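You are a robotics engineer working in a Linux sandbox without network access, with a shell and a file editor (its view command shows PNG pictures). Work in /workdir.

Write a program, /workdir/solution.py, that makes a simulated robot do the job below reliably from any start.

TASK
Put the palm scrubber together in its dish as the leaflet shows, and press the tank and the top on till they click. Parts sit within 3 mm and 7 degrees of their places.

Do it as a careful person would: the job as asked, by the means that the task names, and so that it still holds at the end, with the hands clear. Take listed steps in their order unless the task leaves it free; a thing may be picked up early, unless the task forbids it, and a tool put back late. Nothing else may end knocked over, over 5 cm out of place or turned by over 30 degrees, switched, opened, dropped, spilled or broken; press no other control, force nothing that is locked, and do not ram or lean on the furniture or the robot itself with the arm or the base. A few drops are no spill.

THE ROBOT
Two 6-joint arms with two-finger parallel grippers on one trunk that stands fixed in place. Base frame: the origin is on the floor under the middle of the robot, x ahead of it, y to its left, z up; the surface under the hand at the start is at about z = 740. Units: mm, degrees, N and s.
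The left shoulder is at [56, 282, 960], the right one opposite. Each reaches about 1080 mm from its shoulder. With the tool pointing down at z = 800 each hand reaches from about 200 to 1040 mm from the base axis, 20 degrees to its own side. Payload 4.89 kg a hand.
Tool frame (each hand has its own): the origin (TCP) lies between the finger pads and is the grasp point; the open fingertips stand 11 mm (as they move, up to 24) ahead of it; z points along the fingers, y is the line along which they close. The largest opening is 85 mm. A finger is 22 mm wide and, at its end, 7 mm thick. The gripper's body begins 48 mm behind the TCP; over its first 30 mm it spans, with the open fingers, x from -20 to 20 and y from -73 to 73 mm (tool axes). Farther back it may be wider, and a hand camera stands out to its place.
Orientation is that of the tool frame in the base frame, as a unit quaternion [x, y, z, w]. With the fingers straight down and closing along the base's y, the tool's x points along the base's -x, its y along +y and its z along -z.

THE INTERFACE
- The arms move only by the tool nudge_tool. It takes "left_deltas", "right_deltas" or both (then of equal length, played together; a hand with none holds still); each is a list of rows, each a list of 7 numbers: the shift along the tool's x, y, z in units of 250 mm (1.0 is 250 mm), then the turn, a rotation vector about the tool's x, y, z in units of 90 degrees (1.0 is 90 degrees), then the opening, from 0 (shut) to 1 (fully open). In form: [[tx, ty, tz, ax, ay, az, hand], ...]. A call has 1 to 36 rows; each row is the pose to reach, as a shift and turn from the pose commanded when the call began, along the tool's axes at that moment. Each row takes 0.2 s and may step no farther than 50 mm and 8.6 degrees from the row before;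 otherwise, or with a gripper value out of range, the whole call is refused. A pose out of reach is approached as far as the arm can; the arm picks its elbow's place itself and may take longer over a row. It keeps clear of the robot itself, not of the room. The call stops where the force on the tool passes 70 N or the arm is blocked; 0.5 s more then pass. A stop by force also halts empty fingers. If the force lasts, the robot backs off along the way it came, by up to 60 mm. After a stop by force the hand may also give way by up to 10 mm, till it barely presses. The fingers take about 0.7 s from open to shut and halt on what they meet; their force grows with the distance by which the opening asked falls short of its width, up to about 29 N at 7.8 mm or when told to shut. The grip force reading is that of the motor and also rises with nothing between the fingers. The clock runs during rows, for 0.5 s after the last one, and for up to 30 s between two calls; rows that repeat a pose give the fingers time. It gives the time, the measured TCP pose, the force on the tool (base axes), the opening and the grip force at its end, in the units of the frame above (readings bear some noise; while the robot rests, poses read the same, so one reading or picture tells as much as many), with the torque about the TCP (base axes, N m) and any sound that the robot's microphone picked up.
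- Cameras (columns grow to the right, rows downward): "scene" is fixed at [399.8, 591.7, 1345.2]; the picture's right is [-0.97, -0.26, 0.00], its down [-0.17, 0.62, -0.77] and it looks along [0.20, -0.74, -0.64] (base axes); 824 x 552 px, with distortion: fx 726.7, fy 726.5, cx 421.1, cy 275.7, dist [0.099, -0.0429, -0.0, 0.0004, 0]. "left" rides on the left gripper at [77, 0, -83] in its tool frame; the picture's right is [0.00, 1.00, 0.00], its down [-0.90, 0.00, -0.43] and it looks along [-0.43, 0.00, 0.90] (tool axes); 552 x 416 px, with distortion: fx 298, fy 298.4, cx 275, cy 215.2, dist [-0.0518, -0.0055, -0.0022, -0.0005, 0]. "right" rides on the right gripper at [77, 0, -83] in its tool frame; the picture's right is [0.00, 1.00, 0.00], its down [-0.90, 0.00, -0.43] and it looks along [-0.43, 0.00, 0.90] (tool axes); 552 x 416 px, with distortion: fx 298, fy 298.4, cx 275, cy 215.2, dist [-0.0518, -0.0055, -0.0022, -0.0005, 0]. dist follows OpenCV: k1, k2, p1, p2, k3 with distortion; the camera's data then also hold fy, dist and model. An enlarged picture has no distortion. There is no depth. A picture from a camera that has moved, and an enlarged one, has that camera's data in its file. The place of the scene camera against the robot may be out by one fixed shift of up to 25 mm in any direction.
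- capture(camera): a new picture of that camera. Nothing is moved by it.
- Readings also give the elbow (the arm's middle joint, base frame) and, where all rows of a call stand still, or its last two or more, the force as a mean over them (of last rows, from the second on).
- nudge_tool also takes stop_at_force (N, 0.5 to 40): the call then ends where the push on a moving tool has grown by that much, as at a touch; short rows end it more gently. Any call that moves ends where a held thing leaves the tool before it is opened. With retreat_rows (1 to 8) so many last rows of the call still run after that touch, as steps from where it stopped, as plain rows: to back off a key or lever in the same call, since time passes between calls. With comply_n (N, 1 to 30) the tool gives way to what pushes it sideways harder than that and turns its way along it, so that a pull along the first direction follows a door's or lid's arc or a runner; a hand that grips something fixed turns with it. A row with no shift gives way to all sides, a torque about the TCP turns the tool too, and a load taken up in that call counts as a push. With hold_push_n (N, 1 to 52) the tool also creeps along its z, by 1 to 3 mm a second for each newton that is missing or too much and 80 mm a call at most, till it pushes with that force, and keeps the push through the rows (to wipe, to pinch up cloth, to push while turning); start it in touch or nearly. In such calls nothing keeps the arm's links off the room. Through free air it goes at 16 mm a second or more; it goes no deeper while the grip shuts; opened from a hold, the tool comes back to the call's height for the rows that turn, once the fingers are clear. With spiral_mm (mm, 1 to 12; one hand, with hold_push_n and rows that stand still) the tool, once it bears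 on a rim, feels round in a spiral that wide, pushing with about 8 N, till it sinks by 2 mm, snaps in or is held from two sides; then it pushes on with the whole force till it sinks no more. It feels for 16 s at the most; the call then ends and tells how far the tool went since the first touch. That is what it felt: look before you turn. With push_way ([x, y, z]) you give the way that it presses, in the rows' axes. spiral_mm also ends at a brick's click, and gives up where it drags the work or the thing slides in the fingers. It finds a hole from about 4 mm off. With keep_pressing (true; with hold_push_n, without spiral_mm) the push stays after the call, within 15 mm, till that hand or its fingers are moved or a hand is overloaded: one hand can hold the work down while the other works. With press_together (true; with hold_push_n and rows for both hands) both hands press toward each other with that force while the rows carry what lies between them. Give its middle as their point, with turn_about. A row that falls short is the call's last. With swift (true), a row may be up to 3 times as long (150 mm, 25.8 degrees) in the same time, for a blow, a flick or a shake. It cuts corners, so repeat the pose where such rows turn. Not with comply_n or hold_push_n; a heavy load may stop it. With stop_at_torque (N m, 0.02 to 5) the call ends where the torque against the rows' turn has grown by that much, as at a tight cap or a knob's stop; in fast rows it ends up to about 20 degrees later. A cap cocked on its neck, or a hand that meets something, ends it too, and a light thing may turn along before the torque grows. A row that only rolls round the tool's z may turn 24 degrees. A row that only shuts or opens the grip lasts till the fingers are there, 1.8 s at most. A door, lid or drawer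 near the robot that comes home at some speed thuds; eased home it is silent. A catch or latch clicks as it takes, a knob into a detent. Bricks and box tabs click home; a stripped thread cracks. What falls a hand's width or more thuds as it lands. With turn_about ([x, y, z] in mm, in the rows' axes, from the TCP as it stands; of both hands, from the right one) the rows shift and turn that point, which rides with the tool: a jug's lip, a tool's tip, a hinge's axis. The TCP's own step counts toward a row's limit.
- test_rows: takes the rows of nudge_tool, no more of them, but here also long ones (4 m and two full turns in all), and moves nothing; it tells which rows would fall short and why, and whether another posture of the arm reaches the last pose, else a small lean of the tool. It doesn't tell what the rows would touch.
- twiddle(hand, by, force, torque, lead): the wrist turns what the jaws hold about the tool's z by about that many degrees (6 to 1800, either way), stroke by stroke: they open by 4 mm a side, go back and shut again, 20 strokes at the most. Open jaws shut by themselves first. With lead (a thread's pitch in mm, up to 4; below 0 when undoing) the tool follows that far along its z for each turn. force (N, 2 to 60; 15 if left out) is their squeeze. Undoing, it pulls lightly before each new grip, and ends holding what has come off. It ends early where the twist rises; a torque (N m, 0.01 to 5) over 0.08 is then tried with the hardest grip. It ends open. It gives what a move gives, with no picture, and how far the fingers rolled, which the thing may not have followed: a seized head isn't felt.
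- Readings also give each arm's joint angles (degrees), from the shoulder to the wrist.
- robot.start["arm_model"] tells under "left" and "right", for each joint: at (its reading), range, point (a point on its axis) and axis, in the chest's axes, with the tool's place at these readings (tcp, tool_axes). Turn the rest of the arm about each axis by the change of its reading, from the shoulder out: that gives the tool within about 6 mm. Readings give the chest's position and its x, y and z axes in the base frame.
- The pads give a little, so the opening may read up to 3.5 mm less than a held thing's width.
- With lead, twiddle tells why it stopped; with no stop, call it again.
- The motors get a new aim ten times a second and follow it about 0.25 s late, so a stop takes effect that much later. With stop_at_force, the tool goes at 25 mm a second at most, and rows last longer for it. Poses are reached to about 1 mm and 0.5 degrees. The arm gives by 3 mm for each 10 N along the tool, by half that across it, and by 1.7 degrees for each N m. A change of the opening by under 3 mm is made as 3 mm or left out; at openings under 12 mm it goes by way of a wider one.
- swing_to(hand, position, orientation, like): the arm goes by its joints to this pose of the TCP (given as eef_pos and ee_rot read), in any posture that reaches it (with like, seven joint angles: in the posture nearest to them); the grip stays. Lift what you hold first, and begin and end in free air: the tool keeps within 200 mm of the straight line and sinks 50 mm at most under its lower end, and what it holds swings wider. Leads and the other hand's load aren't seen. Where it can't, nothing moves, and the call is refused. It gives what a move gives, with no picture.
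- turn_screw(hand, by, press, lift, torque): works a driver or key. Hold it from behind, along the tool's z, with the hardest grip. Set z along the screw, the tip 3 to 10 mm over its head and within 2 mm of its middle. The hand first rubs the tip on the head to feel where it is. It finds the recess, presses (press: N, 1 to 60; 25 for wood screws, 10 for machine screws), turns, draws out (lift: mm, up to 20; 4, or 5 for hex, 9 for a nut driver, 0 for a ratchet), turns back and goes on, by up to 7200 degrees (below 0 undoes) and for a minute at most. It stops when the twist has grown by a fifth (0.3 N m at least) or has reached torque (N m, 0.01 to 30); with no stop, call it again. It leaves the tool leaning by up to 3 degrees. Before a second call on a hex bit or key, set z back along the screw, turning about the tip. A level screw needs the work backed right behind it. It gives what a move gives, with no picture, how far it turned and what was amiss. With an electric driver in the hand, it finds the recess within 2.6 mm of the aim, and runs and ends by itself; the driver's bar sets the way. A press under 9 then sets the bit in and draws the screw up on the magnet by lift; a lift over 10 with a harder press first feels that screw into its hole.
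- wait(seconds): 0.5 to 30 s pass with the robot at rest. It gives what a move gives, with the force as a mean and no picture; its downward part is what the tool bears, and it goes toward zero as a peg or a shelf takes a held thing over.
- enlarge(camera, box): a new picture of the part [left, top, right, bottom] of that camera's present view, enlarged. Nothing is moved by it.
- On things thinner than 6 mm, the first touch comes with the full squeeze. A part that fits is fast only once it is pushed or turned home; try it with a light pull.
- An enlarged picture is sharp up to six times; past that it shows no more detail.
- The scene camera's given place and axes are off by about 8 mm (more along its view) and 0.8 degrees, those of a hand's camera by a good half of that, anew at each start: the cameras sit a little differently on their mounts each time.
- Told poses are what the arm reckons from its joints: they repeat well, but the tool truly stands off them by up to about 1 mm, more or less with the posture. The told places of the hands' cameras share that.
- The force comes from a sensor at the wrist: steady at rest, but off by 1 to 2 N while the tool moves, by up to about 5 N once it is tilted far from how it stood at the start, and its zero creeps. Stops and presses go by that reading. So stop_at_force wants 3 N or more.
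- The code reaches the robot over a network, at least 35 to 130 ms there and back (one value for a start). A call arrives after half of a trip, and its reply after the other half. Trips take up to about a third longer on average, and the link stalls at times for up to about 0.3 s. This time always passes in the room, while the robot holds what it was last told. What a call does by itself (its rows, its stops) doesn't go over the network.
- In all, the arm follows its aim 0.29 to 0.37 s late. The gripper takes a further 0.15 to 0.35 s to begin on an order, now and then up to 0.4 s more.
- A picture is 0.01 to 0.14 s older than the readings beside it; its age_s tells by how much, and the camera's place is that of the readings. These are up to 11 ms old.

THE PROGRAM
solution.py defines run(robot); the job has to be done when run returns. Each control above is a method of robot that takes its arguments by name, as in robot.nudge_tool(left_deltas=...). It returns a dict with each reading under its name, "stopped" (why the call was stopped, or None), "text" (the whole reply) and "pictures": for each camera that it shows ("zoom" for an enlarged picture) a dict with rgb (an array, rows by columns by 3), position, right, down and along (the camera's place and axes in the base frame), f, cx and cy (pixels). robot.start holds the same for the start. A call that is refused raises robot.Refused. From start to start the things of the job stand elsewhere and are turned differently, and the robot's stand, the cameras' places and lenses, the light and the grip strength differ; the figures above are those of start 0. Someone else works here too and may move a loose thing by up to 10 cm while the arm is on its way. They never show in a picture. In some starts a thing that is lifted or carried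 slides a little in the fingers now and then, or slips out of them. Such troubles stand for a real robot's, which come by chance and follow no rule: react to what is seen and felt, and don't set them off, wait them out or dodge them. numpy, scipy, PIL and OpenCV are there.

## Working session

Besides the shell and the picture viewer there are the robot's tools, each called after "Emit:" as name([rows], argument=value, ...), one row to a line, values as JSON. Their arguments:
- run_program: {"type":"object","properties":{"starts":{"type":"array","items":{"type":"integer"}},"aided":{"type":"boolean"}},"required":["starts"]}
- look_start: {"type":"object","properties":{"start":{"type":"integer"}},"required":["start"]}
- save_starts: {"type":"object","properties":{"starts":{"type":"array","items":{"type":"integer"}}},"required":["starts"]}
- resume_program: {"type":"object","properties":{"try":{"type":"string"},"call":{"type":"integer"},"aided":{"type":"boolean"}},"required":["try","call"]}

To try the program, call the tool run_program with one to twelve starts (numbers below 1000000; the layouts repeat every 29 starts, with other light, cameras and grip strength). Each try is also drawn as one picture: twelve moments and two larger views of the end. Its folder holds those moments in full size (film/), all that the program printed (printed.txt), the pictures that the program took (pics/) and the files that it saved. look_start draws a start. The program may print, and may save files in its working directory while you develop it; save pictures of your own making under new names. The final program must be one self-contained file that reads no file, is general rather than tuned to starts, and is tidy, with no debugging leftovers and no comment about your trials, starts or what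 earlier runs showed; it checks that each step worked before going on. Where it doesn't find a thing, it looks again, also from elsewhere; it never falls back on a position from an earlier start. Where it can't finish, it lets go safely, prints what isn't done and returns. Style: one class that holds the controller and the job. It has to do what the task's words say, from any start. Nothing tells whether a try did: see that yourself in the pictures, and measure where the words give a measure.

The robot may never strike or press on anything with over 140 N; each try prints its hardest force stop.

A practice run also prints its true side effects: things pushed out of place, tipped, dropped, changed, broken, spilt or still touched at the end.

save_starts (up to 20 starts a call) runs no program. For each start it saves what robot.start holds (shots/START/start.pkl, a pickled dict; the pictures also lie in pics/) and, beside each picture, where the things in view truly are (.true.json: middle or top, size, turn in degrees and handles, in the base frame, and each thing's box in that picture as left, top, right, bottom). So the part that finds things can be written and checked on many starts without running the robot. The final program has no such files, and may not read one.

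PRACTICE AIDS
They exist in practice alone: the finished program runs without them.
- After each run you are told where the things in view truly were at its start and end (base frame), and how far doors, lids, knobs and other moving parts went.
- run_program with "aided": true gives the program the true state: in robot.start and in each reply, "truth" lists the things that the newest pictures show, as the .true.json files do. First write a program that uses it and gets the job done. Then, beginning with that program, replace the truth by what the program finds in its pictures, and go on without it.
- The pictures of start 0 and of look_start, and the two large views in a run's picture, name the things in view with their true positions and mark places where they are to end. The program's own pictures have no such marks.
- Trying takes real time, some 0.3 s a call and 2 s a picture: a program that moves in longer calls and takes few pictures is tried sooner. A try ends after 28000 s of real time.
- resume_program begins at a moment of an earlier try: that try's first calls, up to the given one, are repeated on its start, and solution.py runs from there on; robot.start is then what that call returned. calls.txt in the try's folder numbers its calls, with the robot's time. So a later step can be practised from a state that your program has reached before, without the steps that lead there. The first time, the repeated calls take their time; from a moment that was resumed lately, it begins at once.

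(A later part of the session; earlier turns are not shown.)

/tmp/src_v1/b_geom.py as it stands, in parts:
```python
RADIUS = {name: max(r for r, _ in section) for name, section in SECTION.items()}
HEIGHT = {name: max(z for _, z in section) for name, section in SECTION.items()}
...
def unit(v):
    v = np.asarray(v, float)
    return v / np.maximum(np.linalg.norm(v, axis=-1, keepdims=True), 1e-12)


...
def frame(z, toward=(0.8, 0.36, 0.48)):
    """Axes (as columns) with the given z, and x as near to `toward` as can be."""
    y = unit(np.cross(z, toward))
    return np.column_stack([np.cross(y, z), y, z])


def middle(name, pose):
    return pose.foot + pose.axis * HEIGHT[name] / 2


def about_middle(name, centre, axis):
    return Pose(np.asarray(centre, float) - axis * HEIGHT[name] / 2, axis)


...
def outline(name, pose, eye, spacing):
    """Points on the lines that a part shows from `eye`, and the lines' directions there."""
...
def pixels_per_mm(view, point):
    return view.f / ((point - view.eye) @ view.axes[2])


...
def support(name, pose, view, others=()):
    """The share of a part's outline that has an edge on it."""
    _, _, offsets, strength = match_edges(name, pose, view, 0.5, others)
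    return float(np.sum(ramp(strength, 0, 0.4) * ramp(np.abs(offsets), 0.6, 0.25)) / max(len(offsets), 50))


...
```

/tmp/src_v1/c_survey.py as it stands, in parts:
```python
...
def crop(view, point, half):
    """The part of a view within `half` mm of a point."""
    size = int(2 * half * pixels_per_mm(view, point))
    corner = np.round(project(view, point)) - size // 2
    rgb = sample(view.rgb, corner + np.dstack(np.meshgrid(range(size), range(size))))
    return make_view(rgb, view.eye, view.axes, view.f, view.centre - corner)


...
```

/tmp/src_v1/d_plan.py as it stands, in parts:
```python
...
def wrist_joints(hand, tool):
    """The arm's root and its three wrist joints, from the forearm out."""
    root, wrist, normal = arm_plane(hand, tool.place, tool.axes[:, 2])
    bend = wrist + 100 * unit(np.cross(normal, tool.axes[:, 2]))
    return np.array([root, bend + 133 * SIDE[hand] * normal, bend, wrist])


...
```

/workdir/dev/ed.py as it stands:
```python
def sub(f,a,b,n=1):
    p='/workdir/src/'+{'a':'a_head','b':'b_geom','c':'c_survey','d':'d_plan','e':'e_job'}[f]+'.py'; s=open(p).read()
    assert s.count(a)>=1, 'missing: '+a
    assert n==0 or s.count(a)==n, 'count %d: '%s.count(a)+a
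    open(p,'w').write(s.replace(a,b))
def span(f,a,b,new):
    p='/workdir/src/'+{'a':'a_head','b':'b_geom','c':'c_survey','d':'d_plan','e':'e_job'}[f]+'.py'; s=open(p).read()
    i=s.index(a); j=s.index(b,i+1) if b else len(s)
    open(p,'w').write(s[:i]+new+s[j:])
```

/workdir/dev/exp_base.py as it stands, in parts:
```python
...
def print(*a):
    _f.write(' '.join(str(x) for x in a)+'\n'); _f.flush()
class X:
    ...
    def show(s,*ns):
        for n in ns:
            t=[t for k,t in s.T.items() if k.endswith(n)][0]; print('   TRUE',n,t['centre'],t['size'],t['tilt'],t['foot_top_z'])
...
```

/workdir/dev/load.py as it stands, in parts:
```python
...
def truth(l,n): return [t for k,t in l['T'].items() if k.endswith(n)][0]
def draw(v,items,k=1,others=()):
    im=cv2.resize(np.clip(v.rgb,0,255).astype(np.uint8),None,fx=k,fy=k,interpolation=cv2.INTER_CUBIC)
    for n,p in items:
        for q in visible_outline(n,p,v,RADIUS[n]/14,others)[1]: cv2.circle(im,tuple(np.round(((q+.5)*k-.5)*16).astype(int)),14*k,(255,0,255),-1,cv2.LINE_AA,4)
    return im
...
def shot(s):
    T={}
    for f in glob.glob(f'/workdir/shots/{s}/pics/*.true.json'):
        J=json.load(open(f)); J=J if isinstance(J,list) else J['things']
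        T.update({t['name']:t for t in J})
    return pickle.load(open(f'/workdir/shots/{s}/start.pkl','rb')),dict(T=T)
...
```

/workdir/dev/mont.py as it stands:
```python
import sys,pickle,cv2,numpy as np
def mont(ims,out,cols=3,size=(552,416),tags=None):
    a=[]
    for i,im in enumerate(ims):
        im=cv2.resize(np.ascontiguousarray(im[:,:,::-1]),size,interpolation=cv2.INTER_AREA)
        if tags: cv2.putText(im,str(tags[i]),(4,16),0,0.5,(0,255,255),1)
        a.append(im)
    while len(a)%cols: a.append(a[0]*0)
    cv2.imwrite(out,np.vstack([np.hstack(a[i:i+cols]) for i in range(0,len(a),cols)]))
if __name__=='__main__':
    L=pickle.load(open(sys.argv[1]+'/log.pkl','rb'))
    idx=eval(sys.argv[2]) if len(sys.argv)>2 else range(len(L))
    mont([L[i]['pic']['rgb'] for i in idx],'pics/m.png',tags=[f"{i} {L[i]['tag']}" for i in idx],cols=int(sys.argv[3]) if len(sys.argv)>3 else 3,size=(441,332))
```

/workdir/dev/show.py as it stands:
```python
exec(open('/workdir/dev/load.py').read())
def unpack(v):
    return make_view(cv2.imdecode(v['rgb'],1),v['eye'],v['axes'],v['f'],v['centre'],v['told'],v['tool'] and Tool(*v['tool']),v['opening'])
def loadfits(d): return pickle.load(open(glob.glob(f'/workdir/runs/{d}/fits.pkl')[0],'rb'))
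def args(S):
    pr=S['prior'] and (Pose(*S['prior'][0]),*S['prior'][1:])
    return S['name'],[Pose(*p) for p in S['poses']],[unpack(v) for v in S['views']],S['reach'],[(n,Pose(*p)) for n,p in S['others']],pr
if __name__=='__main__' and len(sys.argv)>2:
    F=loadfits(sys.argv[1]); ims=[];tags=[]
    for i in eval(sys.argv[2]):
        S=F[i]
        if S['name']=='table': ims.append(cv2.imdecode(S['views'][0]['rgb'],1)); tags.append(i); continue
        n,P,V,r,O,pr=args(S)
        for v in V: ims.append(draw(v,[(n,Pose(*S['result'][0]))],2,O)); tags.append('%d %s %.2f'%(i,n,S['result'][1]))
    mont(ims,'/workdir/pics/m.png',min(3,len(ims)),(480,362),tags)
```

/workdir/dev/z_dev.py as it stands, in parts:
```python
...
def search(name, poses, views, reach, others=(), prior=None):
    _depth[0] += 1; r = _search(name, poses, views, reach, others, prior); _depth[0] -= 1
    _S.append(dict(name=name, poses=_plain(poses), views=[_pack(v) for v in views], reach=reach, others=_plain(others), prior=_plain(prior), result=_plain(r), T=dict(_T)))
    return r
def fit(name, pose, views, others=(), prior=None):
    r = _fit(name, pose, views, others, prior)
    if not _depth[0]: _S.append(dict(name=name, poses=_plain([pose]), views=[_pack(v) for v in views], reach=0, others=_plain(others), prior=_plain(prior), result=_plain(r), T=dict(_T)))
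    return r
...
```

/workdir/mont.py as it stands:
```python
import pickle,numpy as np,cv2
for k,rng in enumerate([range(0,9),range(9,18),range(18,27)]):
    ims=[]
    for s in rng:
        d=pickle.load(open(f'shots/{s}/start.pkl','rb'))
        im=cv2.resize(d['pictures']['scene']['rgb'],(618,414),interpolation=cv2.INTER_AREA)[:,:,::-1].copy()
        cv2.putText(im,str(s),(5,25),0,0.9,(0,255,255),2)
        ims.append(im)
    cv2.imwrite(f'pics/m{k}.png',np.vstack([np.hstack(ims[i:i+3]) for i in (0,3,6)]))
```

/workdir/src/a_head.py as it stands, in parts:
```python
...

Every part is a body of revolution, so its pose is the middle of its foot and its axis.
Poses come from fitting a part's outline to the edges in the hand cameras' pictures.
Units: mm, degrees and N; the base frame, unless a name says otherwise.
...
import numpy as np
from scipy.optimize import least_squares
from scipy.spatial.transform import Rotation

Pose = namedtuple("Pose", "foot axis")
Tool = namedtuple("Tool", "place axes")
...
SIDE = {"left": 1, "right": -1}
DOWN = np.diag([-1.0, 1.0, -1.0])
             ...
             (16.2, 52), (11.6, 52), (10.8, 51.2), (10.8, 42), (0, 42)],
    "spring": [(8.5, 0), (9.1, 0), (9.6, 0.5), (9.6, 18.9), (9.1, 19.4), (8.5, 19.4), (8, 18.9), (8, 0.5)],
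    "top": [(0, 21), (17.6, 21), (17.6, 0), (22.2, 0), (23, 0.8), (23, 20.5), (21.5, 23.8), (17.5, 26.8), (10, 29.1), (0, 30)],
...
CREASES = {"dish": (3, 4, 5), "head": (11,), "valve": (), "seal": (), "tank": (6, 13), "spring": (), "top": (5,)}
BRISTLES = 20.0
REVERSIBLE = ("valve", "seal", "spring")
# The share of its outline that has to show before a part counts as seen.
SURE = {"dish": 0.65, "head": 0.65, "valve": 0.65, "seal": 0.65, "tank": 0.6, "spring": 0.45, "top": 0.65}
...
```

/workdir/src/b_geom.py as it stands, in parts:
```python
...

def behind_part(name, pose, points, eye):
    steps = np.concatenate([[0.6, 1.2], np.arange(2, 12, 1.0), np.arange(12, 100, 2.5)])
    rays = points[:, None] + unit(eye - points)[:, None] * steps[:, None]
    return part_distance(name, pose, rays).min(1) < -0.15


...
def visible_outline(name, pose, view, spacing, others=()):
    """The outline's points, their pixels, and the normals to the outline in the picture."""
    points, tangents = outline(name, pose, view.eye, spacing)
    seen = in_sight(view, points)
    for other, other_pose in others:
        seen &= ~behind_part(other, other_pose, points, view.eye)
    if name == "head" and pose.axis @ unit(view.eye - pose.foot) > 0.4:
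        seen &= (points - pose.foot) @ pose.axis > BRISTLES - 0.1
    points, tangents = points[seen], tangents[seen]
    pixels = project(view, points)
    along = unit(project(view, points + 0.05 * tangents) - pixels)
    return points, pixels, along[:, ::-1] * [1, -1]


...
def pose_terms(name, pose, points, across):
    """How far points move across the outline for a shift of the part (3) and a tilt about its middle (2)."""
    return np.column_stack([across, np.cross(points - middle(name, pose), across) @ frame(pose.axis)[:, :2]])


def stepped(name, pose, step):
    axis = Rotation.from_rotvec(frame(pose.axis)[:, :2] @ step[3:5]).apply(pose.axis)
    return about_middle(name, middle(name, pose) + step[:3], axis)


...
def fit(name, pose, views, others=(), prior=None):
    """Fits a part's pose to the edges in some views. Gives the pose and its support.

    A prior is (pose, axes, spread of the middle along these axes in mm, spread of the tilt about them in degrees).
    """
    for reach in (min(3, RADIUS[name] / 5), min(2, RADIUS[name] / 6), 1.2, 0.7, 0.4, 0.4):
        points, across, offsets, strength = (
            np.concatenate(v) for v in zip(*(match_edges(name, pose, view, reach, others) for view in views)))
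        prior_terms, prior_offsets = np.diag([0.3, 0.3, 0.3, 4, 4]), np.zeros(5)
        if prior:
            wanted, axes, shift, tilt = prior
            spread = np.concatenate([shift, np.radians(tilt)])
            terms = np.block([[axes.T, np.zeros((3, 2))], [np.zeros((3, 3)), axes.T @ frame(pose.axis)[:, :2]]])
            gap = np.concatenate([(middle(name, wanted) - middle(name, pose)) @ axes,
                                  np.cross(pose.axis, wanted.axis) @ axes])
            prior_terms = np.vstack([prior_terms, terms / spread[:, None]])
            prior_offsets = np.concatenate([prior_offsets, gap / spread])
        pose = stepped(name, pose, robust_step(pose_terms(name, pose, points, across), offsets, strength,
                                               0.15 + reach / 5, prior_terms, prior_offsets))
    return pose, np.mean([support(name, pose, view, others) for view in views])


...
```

View /workdir/pics/m.png

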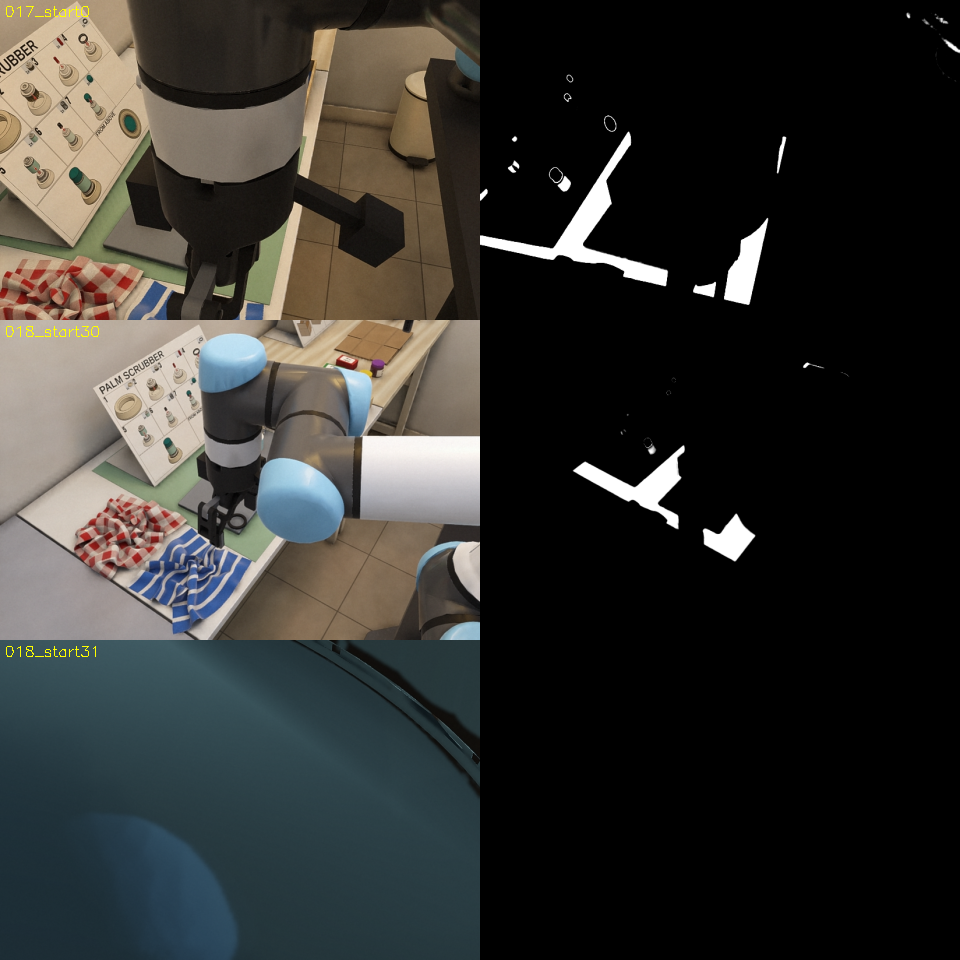

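```bash
cd /workdir && python3 - <<'EOF'
exec(open('/workdir/dev/load.py').read())
for s in range(29):
    st,T=shot(s); b=truth(T,'board')['centre'] if any(k.endswith('board') for k in T['T']) else None
    print(s,np.round(st['pictures']['scene']['position']),np.round(st['left_eef_pos']),np.round(st['right_eef_pos']),np.round(st['left_elbow']),b)
for h in SIDE: print(wrist_joints(h,Tool(np.array([450,430*SIDE[h],1060.]),DOWN)))
EOF
cat runs/018_start31/pics/000_scene.json | head -c 400; grep -n -i elbow runs/018_start31/calls.txt | head -2; head -5 runs/018_start31/calls.txt | cut -c1-200
```

```text
0 [ 400.  592. 1345.] [ 688.  268. 1049.] [ 575. -308. 1084.] [ 206.  409. 1359.] [638.0, 16.0, 747.0]
1 [ 489.   84. 1678.] [ 619.  348. 1005.] [ 525. -196. 1090.] [ 138.  422. 1378.] [675.0, 57.0, 747.0]
2 [ 291.  306. 1648.] [ 631.  480. 1098.] [ 540. -148. 1041.] [ 127.  436. 1379.] [657.0, 114.0, 747.0]
3 [ 398.  235. 1712.] [ 635.  489. 1023.] [ 549. -111. 1081.] [ 145.  444. 1376.] [707.0, 121.0, 747.0]
4 [ 421.   66. 1688.] [ 602.  297. 1011.] [ 542. -140. 1091.] [ 129.  414. 1379.] [638.0, 14.0, 747.0]
5 [  73.  706. 1336.] [ 646.  475. 1103.] [ 623. -183. 1041.] [ 141.  440. 1377.] [590.0, 107.0, 747.0]
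6 [ 336.   -7. 1661.] [ 679.  256. 1042.] [ 593. -239.  995.] [ 201.  406. 1361.] [595.0, 20.0, 747.0]
7 [ 269. -666. 1326.] [ 540.  150. 1045.] [ 630. -380. 1046.] [ 110.  399. 1382.] [607.0, -82.0, 747.0]
8 [ 288. -642. 1309.] [ 545.  131. 1036.] [ 599. -322. 1048.] [ 125.  393. 1379.] [685.0, -35.0, 747.0]
9 [ 332.   46. 1677.] [ 535.  290. 1065.] [ 537. -161. 1029.] [  49.  413. 1385.] [584.0, 72.0, 747.0]
10 [ 176.  630. 1321.] [701. 384. 996.] [ 600. -286. 1041.] [ 213.  437. 1356.] [647.0, 7.0, 747.0]
11 [ 282.  -20. 1672.] [ 557.  204. 1086.] [ 507. -240. 1097.] [  95.  407. 1383.] [591.0, -36.0, 747.0]
12 [ 199. -718. 1615.] [649. 268. 998.] [ 542. -144. 1094.] [ 183.  409. 1367.] [689.0, 73.0, 747.0]
13 [ 397.  501. 1409.] [ 546.  127. 1060.] [ 570. -268. 1104.] [ 122.  393. 1380.] [586.0, -29.0, 747.0]
14 [ 284.  578. 1328.] [ 680.  308. 1002.] [ 618. -269. 1065.] [ 201.  418. 1361.] [695.0, 70.0, 747.0]
15 [ 423.  297. 1678.] [ 693.  390. 1043.] [ 527. -189. 1095.] [ 195.  435. 1363.] [645.0, 70.0, 747.0]
16 [ 399.  604. 1335.] [ 585.  205. 1081.] [ 559. -233. 1038.] [ 121.  404. 1380.] [645.0, 20.0, 747.0]
17 [ 368.  586. 1402.] [ 524.  198. 1084.] [ 680. -233. 1002.] [  68.  411. 1385.] [653.0, 120.0, 747.0]
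18 [ 272.  779. 1618.] [ 532.  178. 1101.] [ 532. -287. 1021.] [  81.  408. 1384.] [664.0, 11.0, 747.0]
19 [ 138.  170. 1527.] [ 555.   77. 1017.] [ 579. -446. 1015.] [ 161.  372. 1370.] [593.0, -91.0, 747.0]
20 [ 244.   11. 1656.] [ 600.  244. 1038.] [ 528. -329. 1097.] [ 132.  407. 1379.] [595.0, -80.0, 747.0]
21 [ 443. -135. 1674.] [ 533.  173. 1063.] [ 560. -260. 1039.] [  90.  406. 1384.] [741.0, 19.0, 747.0]
22 [ 539.  532. 1295.] [ 550.  107. 1041.] [ 698. -345. 1006.] [ 138.  385. 1376.] [754.0, -80.0, 747.0]
23 [ 282. -892. 1562.] [ 652.  212. 1044.] [ 517. -333. 1075.] [ 187.  397. 1365.] [696.0, -27.0, 747.0]
24 [ 569.  505. 1335.] [ 550.  106. 1104.] [ 634. -494. 1032.] [ 129.  388. 1378.] None
25 [  26. -546. 1308.] [ 628.  262. 1021.] [ 624. -313. 1094.] [ 157.  409. 1374.] [595.0, -94.0, 747.0]
26 [ 217. -378. 1534.] [ 609.  210. 1062.] [ 568. -253. 1088.] [ 145.  401. 1376.] [581.0, -40.0, 747.0]
27 [ 168. -809. 1590.] [ 588.  185. 1040.] [ 570. -265. 1091.] [ 140.  398. 1377.] [706.0, -31.0, 747.0]
28 [ 363.   32. 1678.] [ 581.  427. 1037.] [ 646. -174. 1051.] [  87.  420. 1384.] [595.0, 120.0, 747.0]
[[  60.    420.    960.  ]
 [ 308.36  517.34 1302.  ]
 [ 356.9   393.51 1302.  ]
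 [ 450.    430.   1302.  ]]
[[  60.   -420.    960.  ]
 [ 308.36 -517.34 1302.  ]
 [ 356.9  -393.51 1302.  ]
 [ 450.   -430.   1302.  ]]
{"position": [456.6, -480.6, 1356.0], "right": [0.9749, -0.2225, 0.0], "down": [-0.1364, -0.5976, -0.7901], "along": [0.1758, 0.7703, -0.613], "f": 726.7, "cx": 421.1, "cy": 275.7, "fy": 726.5, "dist": [0.099, -0.0429, -0.0, 0.0004, 0], "model": "radial", "age_s": 0.118}1 1.2 s nudge_tool
2 3.9 s nudge_tool
3 4.0 s enlarge
4 9.2 s nudge_tool
5 9.3 s enlarge
```

```bash
cd /workdir && ./lg 018_start30 '(load|grip) (seal|spring)|SETB' 190; echo; ./lg 018_start31 '(load|grip|inspect|down) spring|SETB' 190; echo; ./lg 018_start33 '(load|grip|inspect|down) (spring|seal)|SETB|socket tank|lower spring' 190;  echo; ./lg 018_start34 '(load|grip) top|SETB' 190; echo; ./lg 018_start39 '(load|grip|inspect|down) spring|SETB' 190
```

```text
 190 c116 s84 SETBACK seal it has moved
 223 c139 s107 grip seal 6.40 [-0.04 0.22 -0.68] [-1. 0.7 0.2]
 228 c143 s110 load seal 0.82 [ 3.68 0.63 -0.04] 0.59 ERR [ 0.7 0.5 -1.8] tilt 0.8/0 at [750, 43, 840] loose 0.97 [ 4.7 -0.1 -2.04] 0.16
 228 c143 s110 SETBACK seal it has slid in the fingers
 234 c147 s112 load seal 0.99 [-0.53 0.06 -0.09] 0.07 ERR [-0.8 0.1 -0.1] tilt 0.2/0 at [684, 164, 781] loose 0.99 [-0.44 0.02 -0.28] 0.18
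 253 c162 s115 grip seal 7.20 [0.14 0.32 0.21] [-0.6 0.5 -0.3]
 257 c166 s118 load seal 0.92 [ 2.76 0.74 -0.13] 0.85 ERR [-0.3 0.5 -1.3] tilt 1.0/1 at [752, 42, 840] loose 0.97 [ 3.45 0.28 -1.46] 0.48
 318 c211 s133 grip spring 19.60 [ 0.47 0.09 -0.02] [-0.2 -0.4 1. ]
 323 c215 s136 load spring 0.80 [0.84 1.82 0.08] 0.48 ERR [ 0.6 1.1 -0.9] tilt 0.4/3 at [734, 69, 895] loose 0.90 [0.03 1.44 0.81] 9.91
 323 c215 s136 SETBACK spring it has slid in the fingers
 332 c219 s138 load spring 0.89 [ 1.14 -0.03 0.06] 0.20 ERR [ 1.5 -0.5 -0.7] tilt 0.2/10 at [710, 167, 789] loose 0.91 [ 4.08 0.52 -3.25] 0.43
 360 c235 s141 grip spring 19.20 [ 0.14 -0.72 -0.31] [-0.5 -0.2 0.3]
 364 c239 s144 load spring 0.87 [ 0.58 -0.06 -0.03] 0.54 ERR [-1.2 0.3 0. ] tilt 0.5/1 at [742, 47, 895] loose 0.91 [ 1.34 -0.19 -1.27] 1.27

 251 c167 s110 inspect spring 0.47 ERR [ 0.9 -0.5 0.3] tilt 35.8/90 at [544, 212, 751]
 266 c174 s112 grip spring 20.70 [-0.01 0.11 -0.19] [-1.1 0.1 0.1]
 272 c178 s115 load spring 0.47 [-3.3 -0.08 -0.11] 0.13 ERR [ 3.1 -0.9 -0.5] tilt 0.2/81 at [668, 66, 896] loose 0.49 [-3.28 -0.08 -1.44] 4.44
 272 c178 s115 SETBACK spring it has slid in the fingers
 281 c182 s117 load spring 0.37 [ 0.1 -0.16 0. ] 0.05 ERR [ 3.4 -0.4 0.9] tilt 0.2/82 at [701, 155, 787] loose 0.47 [ 0.92 -0.14 2.47] 12.79
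 285 c184 s117 set down spring 5.49 [-0.1 -0.1 0.5]
 294 c191 s118 inspect spring 0.64 ERR [-0.4 -0.8 0.3] tilt 89.8/90 at [701, 155, 763]
 307 c197 s120 grip spring 19.20 [-0.1 0.17 0.47] [-0.5 0.7 0.7]
 321 c203 s122 load spring 0.72 [-2.3 -0.41 -0.14] 0.45 ERR [ 0.4 -2.3 0.2] tilt 0.4/179 at [705, 156, 789] loose 0.98 [-0.21 -0.54 -3.5 ] 1.05
 324 c205 s122 set down spring 5.29 [ 0.2 -0.2 1.7]
 334 c212 s123 inspect spring 0.95 ERR [ 0. -0.6 0.1] tilt 0.5/180 at [707, 154, 763]
 344 c218 s125 grip spring 19.20 [-0.14 -0.35 -0.12] [-0.5 -0.1 -0.3]
 348 c222 s128 load spring 0.87 [ 0.29 -0.62 0.02] 0.43 ERR [ 0.2 -0.8 -0.7] tilt 0.2/178 at [667, 65, 896] loose 0.93 [-0.81 -0.57 -0.85] 12.52
 360 c231 s132 inspect spring 0.70 ERR [ 0.4 -0.6 -0.5] tilt 0.0/180 at [639, 73, 845]

 144 c86 s75 SETBACK valve it has moved
 225 c145 s114 inspect seal 0.99 ERR [ 1.1 -0.2 0.6] tilt 27.9/28 at [543, 43, 755]
 233 c151 s116 grip seal 7.20 [-0.35 0.15 0.23] [0. 0. 0.5]
 237 c155 s119 load seal 0.75 [-3.73 -0.15 -0.17] 0.01 ERR [ 1.4 0.2 -2.1] tilt 0.2/5 at [645, 171, 840] loose 0.98 [-2.99 -0.01 -1.84] 4.69
 237 c155 s119 SETBACK seal it has slid in the fingers
 243 c159 s121 load seal 1.00 [-0.26 -0.24 -0.02] 0.07 ERR [ 1.3 -0.7 -0.5] tilt 0.2/1 at [700, 126, 781] loose 1.00 [-0.21 -0.22 -0.09] 0.44
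 247 c161 s121 set down seal 3.84 [ 0. -1.2 1.1]
 255 c168 s122 inspect seal 0.96 ERR [ 1.1 -0.4 0.8] tilt 0.4/0 at [700, 126, 756]
 263 c174 s124 grip seal 6.40 [-0.39 0.65 -0.32] [ 0.4 -1.6 1.6]
 266 c178 s127 load seal 0.95 [-3.88 0.89 -0.22] 0.14 ERR [ 1. 0.1 -0.7] tilt 0.2/0 at [646, 172, 839] loose 0.97 [-3.35 0.67 -1.3 ] 0.30
 277 c187 s130 inspect seal 0.96 ERR [0.9 0. 0.8] tilt 0.5/0 at [600, 184, 789]
 347 c231 s146 inspect spring 0.61 ERR [ 1.4 -1.3 0.5] tilt 89.4/90 at [731, -140, 751]
 358 c237 s148 grip spring 19.20 [-0.43 -0.02 -0.58] [ 0. -0.4 0.4]
 372 c242 s150 load spring 0.95 [1.28 0.63 0.08] 0.38 ERR [ 0.4 -1.1 -0. ] tilt 89.6/89 at [661, -125, 788] loose 0.94 [1.22 0.58 0.16] 0.84
 376 c244 s150 set down spring 3.72 [-0.1 -0.3 0.9]
 389 c252 s151 inspect spring 0.61 ERR [ 1.5 -0.7 0.1] tilt 90.0/90 at [659, -125, 763]
 400 c258 s153 grip spring 19.20 [0.03 0. 0.08] [1. 0.8 2.6]
 413 c264 s155 load spring 0.91 [-0.43 -0.45 -0.1 ] 0.28 ERR [ 0.7 -1.1 -0.6] tilt 0.3/1 at [660, -125, 788] loose 0.92 [ 0.07 -0.5 -0.75] 0.36
 417 c266 s155 set down spring 3.79 [ 0.5 1.1 -0.9]
 427 c273 s156 inspect spring 0.83 ERR [ 1.2 -1.5 0.3] tilt 1.6/0 at [659, -125, 763]
 436 c279 s158 grip spring 19.60 [-0.13 -0.88 -0.12] [-0.2 -0.5 1.4]
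 442 c282 s159 socket tank 0.88 [ 1.45 -1.68 -0.09] 0.04 ERR [ 0.9 -1.7 0.4] tilt 0.0/0 at [601, 184, 819]
 442 c283 s161 load spring 0.87 [-0.67 -1.26 -0.08] 0.10 ERR [ 2. -0.4 -1.1] tilt 0.6/3 at [621, 205, 897] loose 0.91 [-1.51 -1.17 0.61] 2.96
 447 c286 s161 lower spring offset [0. 0. 0.] at [ 0.81 -0.01 8.53] short 8.53 push [0.5 0.2 1. ]
 449 c288 s161 lower spring offset [-0.71 -0.71 -0. ] at [-0.89 -0.71 8.63] short 8.63 push [ 0.5 -0.5 1.5]
 452 c290 s161 lower spring offset [0.71 0.71 0. ] at [0.61 0.59 8.03] short 8.03 push [-0.3 0. 0.6]
 454 c292 s161 lower spring offset [ 0.71 -0.71 0. ] at [ 0.41 -0.61 8.33] short 8.33 push [-0.3 0. 1.3]
 457 c294 s161 lower spring offset [-0.71 0.71 -0. ] at [-0.99 -0.01 8.43] short 8.43 push [ 0.3 -0.5 1.4]
 460 c296 s161 lower spring offset [-1.42 -1.41 -0. ] at [-1.59 -1.11 8.43] short 8.43 push [0.1 0.5 1.6]
 462 c298 s161 lower spring offset [1.42 1.41 0. ] at [ 1.71 1.29 -0.87] short -0.87 push [0.1 0.2 3.1]
 469 c304 s165 inspect spring 0.68 ERR [ 1.1 -1.4 -0.3] tilt 0.0/0 at [601, 184, 845]
 492 c317 s169 socket tank 0.82 [ 1.22 -0.38 -0.16] 0.03 ERR [ 1.1 -1. 0.2] tilt 0.0/0 at [601, 184, 819]

 268 c172 s109 grip top 45.50 [ 0.44 0.11 -0.3 ] [ 0.2 0. -0.3]
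 272 c176 s112 load top 0.52 [-1.93 -0.21 -0.09] 0.51 ERR [ 1.3 -0.3 -2.7] tilt 1.0/1 at [556, 87, 904] loose 0.89 [-0.47 -0.19 -3.29] 0.47
 272 c176 s112 SETBACK top it has slid in the fingers
 282 c181 s114 load top 0.89 [-0.2 0.02 -0.13] 0.11 ERR [ 0.6 -0.5 -0.2] tilt 0.2/0 at [620, 48, 793] loose 0.90 [-0.12 0. -0.28] 0.20
 305 c196 s117 grip top 45.20 [ 0.26 0.41 -0.27] [ 0.1 0.1 -0.3]
 309 c200 s120 load top 0.90 [-0.23 0.06 -0.06] 0.09 ERR [ 0.4 -0.2 0.3] tilt 0.4/1 at [557, 88, 900] loose 0.90 [-0.19 0.06 -0.14] 0.11

 228 c161 s107 inspect spring 0.68 ERR [-0.2 -0.8 1.8] tilt 91.1/90 at [521, 65, 751]
 240 c168 s109 grip spring 19.70 [-0.31 -0.09 -0.75] [-1.7 0.1 -1.3]
 253 c174 s111 load spring 0.95 [ 2.31 -1.66 0.13] 1.35 ERR [0.5 0.4 0.9] tilt 1.2/1 at [604, 96, 789] loose 0.97 [ 1.02 -1.59 1.7 ] 4.62
 257 c176 s111 set down spring 3.17 [ 0.4 0.6 -0.2]
 268 c184 s112 inspect spring 0.91 ERR [ 0.8 -2.1 -0.3] tilt 0.7/0 at [602, 97, 763]
 278 c190 s114 grip spring 19.70 [ 0.07 0.14 -0.26] [-0.5 -0.5 0.4]
 282 c194 s117 load spring 0.82 [-1.2 -1.83 -0.04] 0.44 ERR [ 2.4 -0.6 -1.1] tilt 0.8/4 at [672, 19, 896] loose 0.88 [-0.45 -1.74 -3.47] 26.38
 282 c194 s117 SETBACK spring it has slid in the fingers
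 291 c198 s119 load spring 0.87 [-1.12 1. -0.05] 0.32 ERR [ 2.1 -2.3 1.7] tilt 0.4/27 at [692, 100, 786] loose 0.92 [ 0.67 0.93 -0.77] 19.19
 294 c200 s119 set down spring 8.25 [0.3 0.3 1.5]
 302 c207 s120 inspect spring 0.90 ERR [ 1. -1.2 -0.1] tilt 0.4/0 at [685, 102, 763]
 311 c213 s122 grip spring 19.70 [-0.52 -0.4 -0.64] [-0.2 -0.3 0.9]
 314 c217 s125 load spring 0.83 [-0.83 -1.63 -0.01] 0.80 ERR [ 2. -0.8 -1.4] tilt 0.6/2 at [672, 20, 896] loose 0.90 [-2.62 -1.59 -0.36] 24.58
 325 c226 s129 inspect spring 0.78 ERR [ 0.8 -1. -0.6] tilt 0.0/0 at [646, 6, 845]
```

```bash
cd /workdir && cat > dev/multi.py <<'EOF'
import sys; A=sys.argv[1:]; sys.argv=['x']
__name__='x'; exec(open('/workdir/dev/show.py').read())
ims=[];tags=[]
for a in A:
    r,idx=a.split(':'); F=loadfits(r)
    for i in eval('['+idx+']'):
        S=F[i]; n,P,V,_,O,pr=args(S)
        for v in V: ims.append(draw(v,[(n,Pose(*S['result'][0]))],2,O)); tags.append('%s %d %s %.2f'%(r[-2:],i,n,S['result'][1]))
mont(ims,'/workdir/pics/m.png',min(3,len(ims)),(480,362),tags)
EOF
python3 dev/multi.py 018_start30:135 018_start33:160 018_start39:116,124 018_start31:110
```

```text
(no output)
```

View /workdir/pics/m.png

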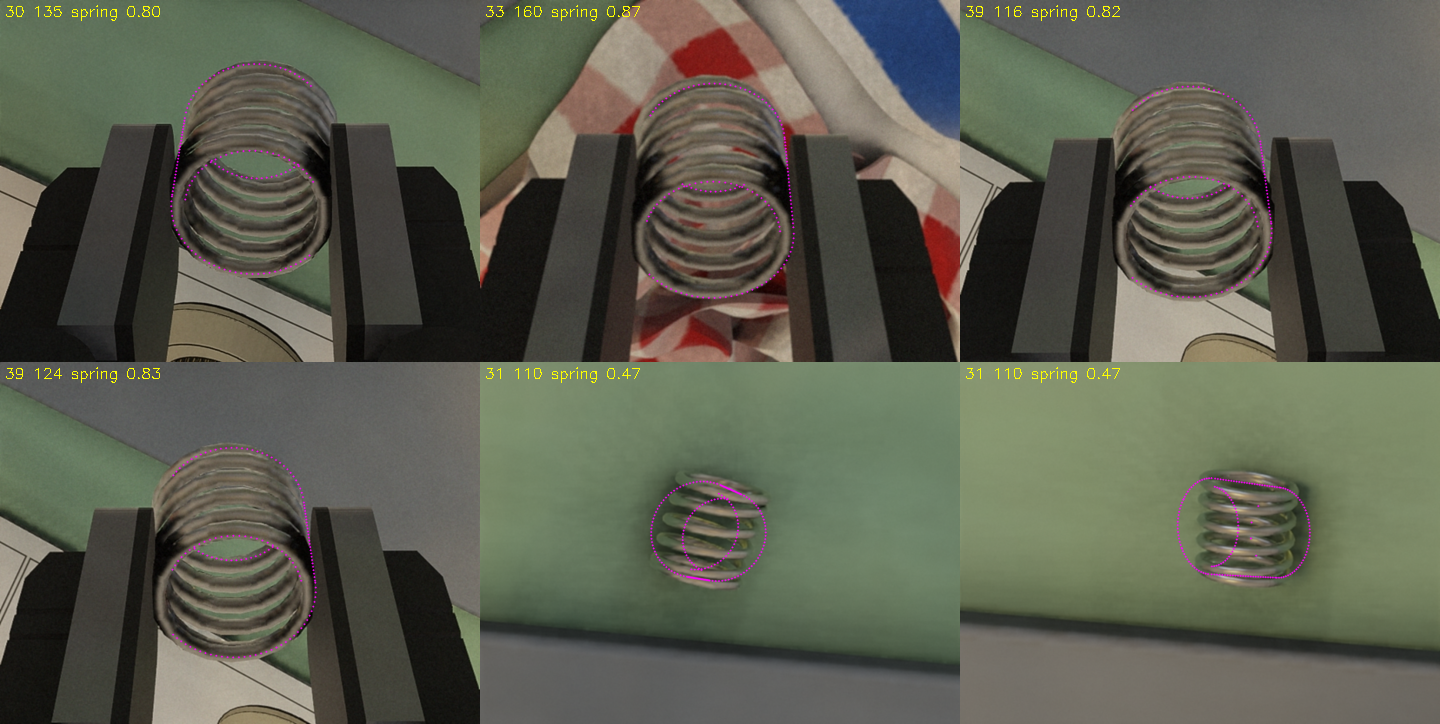

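```bash
cd /workdir && python3 - <<'EOF'
import sys; sys.argv=['x']
__name__='x'; exec(open('/workdir/dev/show.py').read())
ims=[];tags=[]
for r,idx in [('018_start33',[147,148,149]),('018_start31',[111,112,120])]:
    F=loadfits(r)
    for i in idx:
        n,P,V,_,O,pr=args(F[i]); v=V[0]; c=middle(n,Pose(*F[i]['result'][0]))
        w=crop(v,c,16); ims.append(np.clip(w.rgb*1.2,0,255).astype(np.uint8)); tags.append('%d %.1f px/mm'%(i,pixels_per_mm(v,c)))
mont(ims,'/workdir/pics/m.png',3,(448,448),tags)
EOF
```

```text
(no output)
```

View /workdir/pics/m.png

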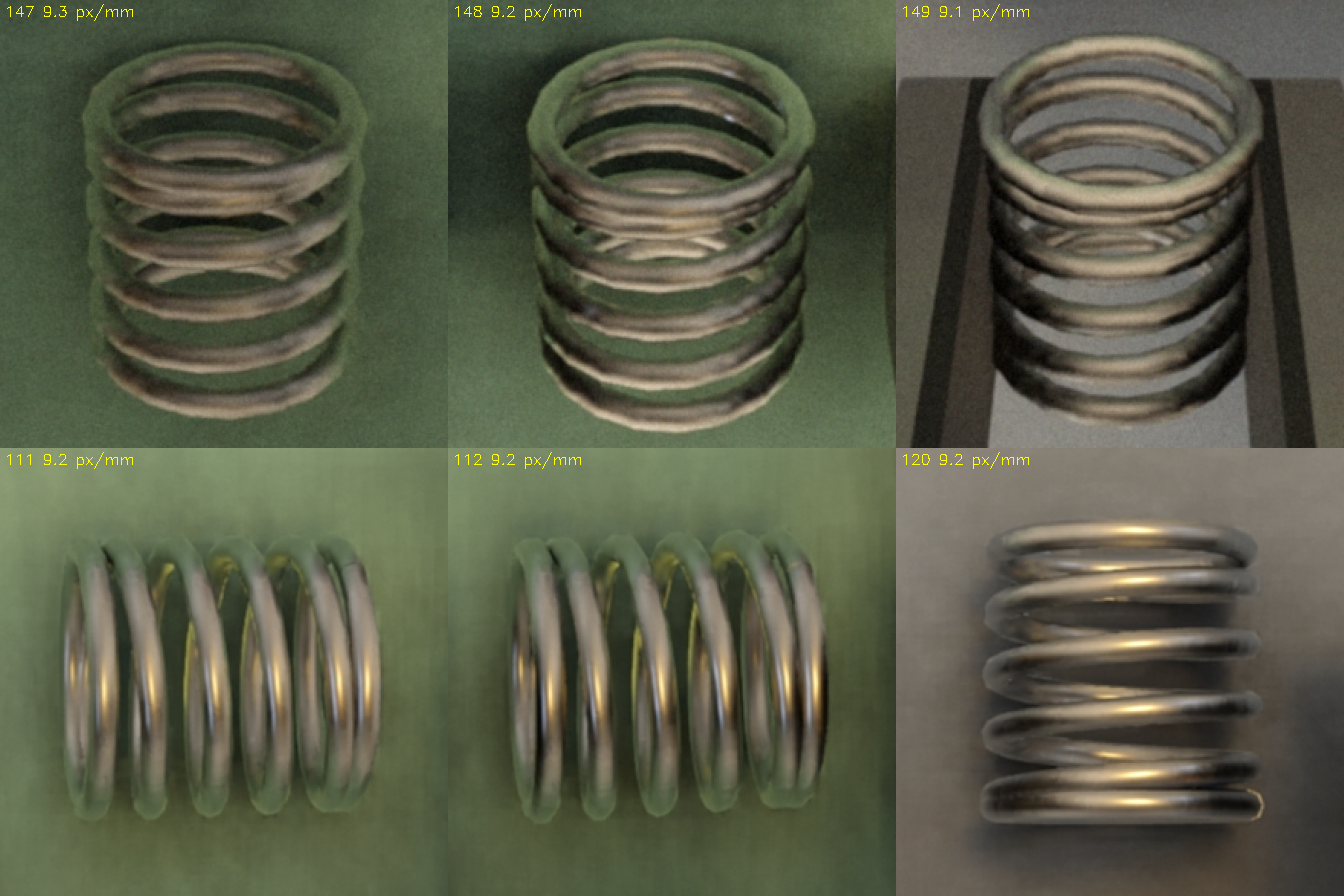

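```bash
cd /workdir && rm -rf /tmp/src_v2 && cp -r src /tmp/src_v2 && cat > /tmp/e2.py <<'EOF'
exec(open('dev/ed.py').read())
sub('a','Pose = namedtuple("Pose", "foot axis")','Pose = namedtuple("Pose", "foot axis spin", defaults=[0.0])')
sub('a','''Every part is a body of revolution, so its pose is the middle of its foot and its axis.
''','''The parts are round, so a pose is the middle of a part's foot and its axis; only the spring shows a spin as well.
''')
sub('a','''[(8.5, 0), (9.1, 0), (9.6, 0.5), (9.6, 18.9), (9.1, 19.4), (8.5, 19.4), (8, 18.9), (8, 0.5)]''','''[(8.6, 0), (9.4, 0), (10, 0.6), (10, 19.4), (9.4, 20), (8.6, 20), (8, 19.4), (8, 0.6)]''')
sub('a','BRISTLES = 20.0\n','BRISTLES = 20.0\nWIRE_RADIUS, WIRE_PITCH = 1.0, 4.5\n')
sub('b','''def behind_part(''','''def wire_outline(pose, eye, spacing):
    """The like for the spring, a helix whose first and last turns are flat."""
    radius, rise = RADIUS["spring"] - WIRE_RADIUS, HEIGHT["spring"] - 2 * WIRE_RADIUS
    turns = np.arange(-1, rise / WIRE_PITCH + 1, spacing / (np.pi * radius))
    a = 2 * np.pi * turns + pose.spin
    wire = np.column_stack([radius * np.cos(a), radius * np.sin(a), WIRE_RADIUS + np.clip(WIRE_PITCH * turns, 0, rise)])
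    wire = wire @ frame(pose.axis).T + pose.foot - eye
    tangents = unit(np.gradient(wire, axis=0))
    flank = WIRE_RADIUS * unit(np.cross(tangents, wire))
    points = np.vstack([wire + flank, wire - flank])
    along = unit(points) @ wire.T
    covered = np.sum(wire ** 2, 1) - along ** 2 < WIRE_RADIUS ** 2 + spacing ** 2 / 2
    seen = ~np.any(covered & (along < np.linalg.norm(points, axis=1)[:, None] - 1.5 * WIRE_RADIUS), 1)
    return points[seen] + eye, np.vstack([tangents, tangents])[seen]


def behind_part(''')
sub('b','''    points, tangents = outline(name, pose, view.eye, spacing)
''','''    if name == "spring":
        points, tangents = wire_outline(pose, view.eye, spacing)
    else:
        points, tangents = outline(name, pose, view.eye, spacing)
''')
sub('b','''a shift of the part (3) and a tilt about its middle (2)."""
    return np.column_stack([across, np.cross(points - middle(name, pose), across) @ frame(pose.axis)[:, :2]])''','''a shift of the part (3) and a turn about its middle (3)."""
    return np.column_stack([across, np.cross(points - middle(name, pose), across) @ frame(pose.axis)])''')
sub('b','''    return about_middle(name, middle(name, pose) + step[:3], axis)
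''','''    return about_middle(name, middle(name, pose) + step[:3], axis)._replace(spin=pose.spin + step[5])
''')
sub('b','''    for reach in (min(3,''','''    if name == "spring":
        pose = max((pose._replace(spin=spin) for spin in np.radians(range(0, 360, 36))),
                   key=lambda spun: sum(support(name, spun, view, others) for view in views))
    for reach in (min(3,''')
sub('b','np.diag([0.3, 0.3, 0.3, 4, 4]), np.zeros(5)','np.diag([0.3, 0.3, 0.3, 4, 4, 1]), np.zeros(6)')
sub('b','''            terms = np.block([[axes.T, np.zeros((3, 2))], [np.zeros((3, 3)), axes.T @ frame(pose.axis)[:, :2]]])''','''            terms = block_diag(axes.T, axes.T @ frame(pose.axis) * [1, 1, 0])''')
sub('a','from scipy.optimize','from scipy.linalg import block_diag\nfrom scipy.optimize')
EOF
python3 /tmp/e2.py; cat > dev/t13.py <<'EOF'
import sys; sys.argv=['x']
__name__='x'; exec(open('/workdir/dev/show.py').read())
cases=[]
for r,idx in [('018_start33',[147,148,149,160]),('018_start31',[119,120]),('018_start30',[135]),('018_start39',[116,124,108])]:
    F=loadfits(r)
    for i in idx:
        a=args(F[i]); t=time.time(); p,s=search('spring',[Pose(*F[i]['result'][0])],a[2],3,a[4]); print(r,i,F[i]['result'][1],s,time.time()-t); cases.append((a,p))
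mont([draw(crop(a[2][0],middle('spring',p),16),[('spring',p)],2) for a,p in cases[:8]],'/workdir/pics/m.png',4,(360,360),list(range(8)))
def score(): return np.mean([fit('spring',p,a[2],a[4])[1] for a,p in cases])
for WIRE_RADIUS in (.8,.9,1.,1.1): print('wire',WIRE_RADIUS,score())
WIRE_RADIUS=1.
for WIRE_PITCH in (4.2,4.35,4.5,4.65): print('pitch',WIRE_PITCH,score())
WIRE_PITCH=4.5
for HEIGHT['spring'] in (19.5,20,20.5): print('h',HEIGHT['spring'],score())
EOF
python3 dev/t13.py
```

```text
018_start33 147 0.8452196478554287 0.8257214184171973 1.3014335632324219
018_start33 148 0.9272697819290145 0.8879300251862708 0.27155089378356934
018_start33 149 0.9480672616667782 0.846788913351647 0.3500990867614746
018_start33 160 0.8650770467054952 0.8561307541772758 0.09903287887573242
018_start31 119 0.7264588352049273 0.8081195478510835 0.9589049816131592
018_start31 120 0.6839819239235089 0.8898783287098726 0.2556769847869873
018_start30 135 0.8045828292627732 0.912576252954841 0.09797286987304688
018_start39 116 0.8177455955707319 0.8981719130223569 0.10404300689697266
018_start39 124 0.82822736646028 0.8797131993399282 0.1017155647277832
018_start39 108 0.7395794283725153 0.9118704604792107 0.2344343662261963
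wire 0.8 0.8594727407509876
wire 0.9 0.8738664434276504
wire 1.0 0.8751581896986801
wire 1.1 0.8626674249064044
pitch 4.2 0.8665777298650044
pitch 4.35 0.871262547711247
pitch 4.5 0.8751581896986801
pitch 4.65 0.8648051198431844
h 19.5 0.8777430472564929
h 20 0.8751581896986801
h 20.5 0.8700759632794239
```

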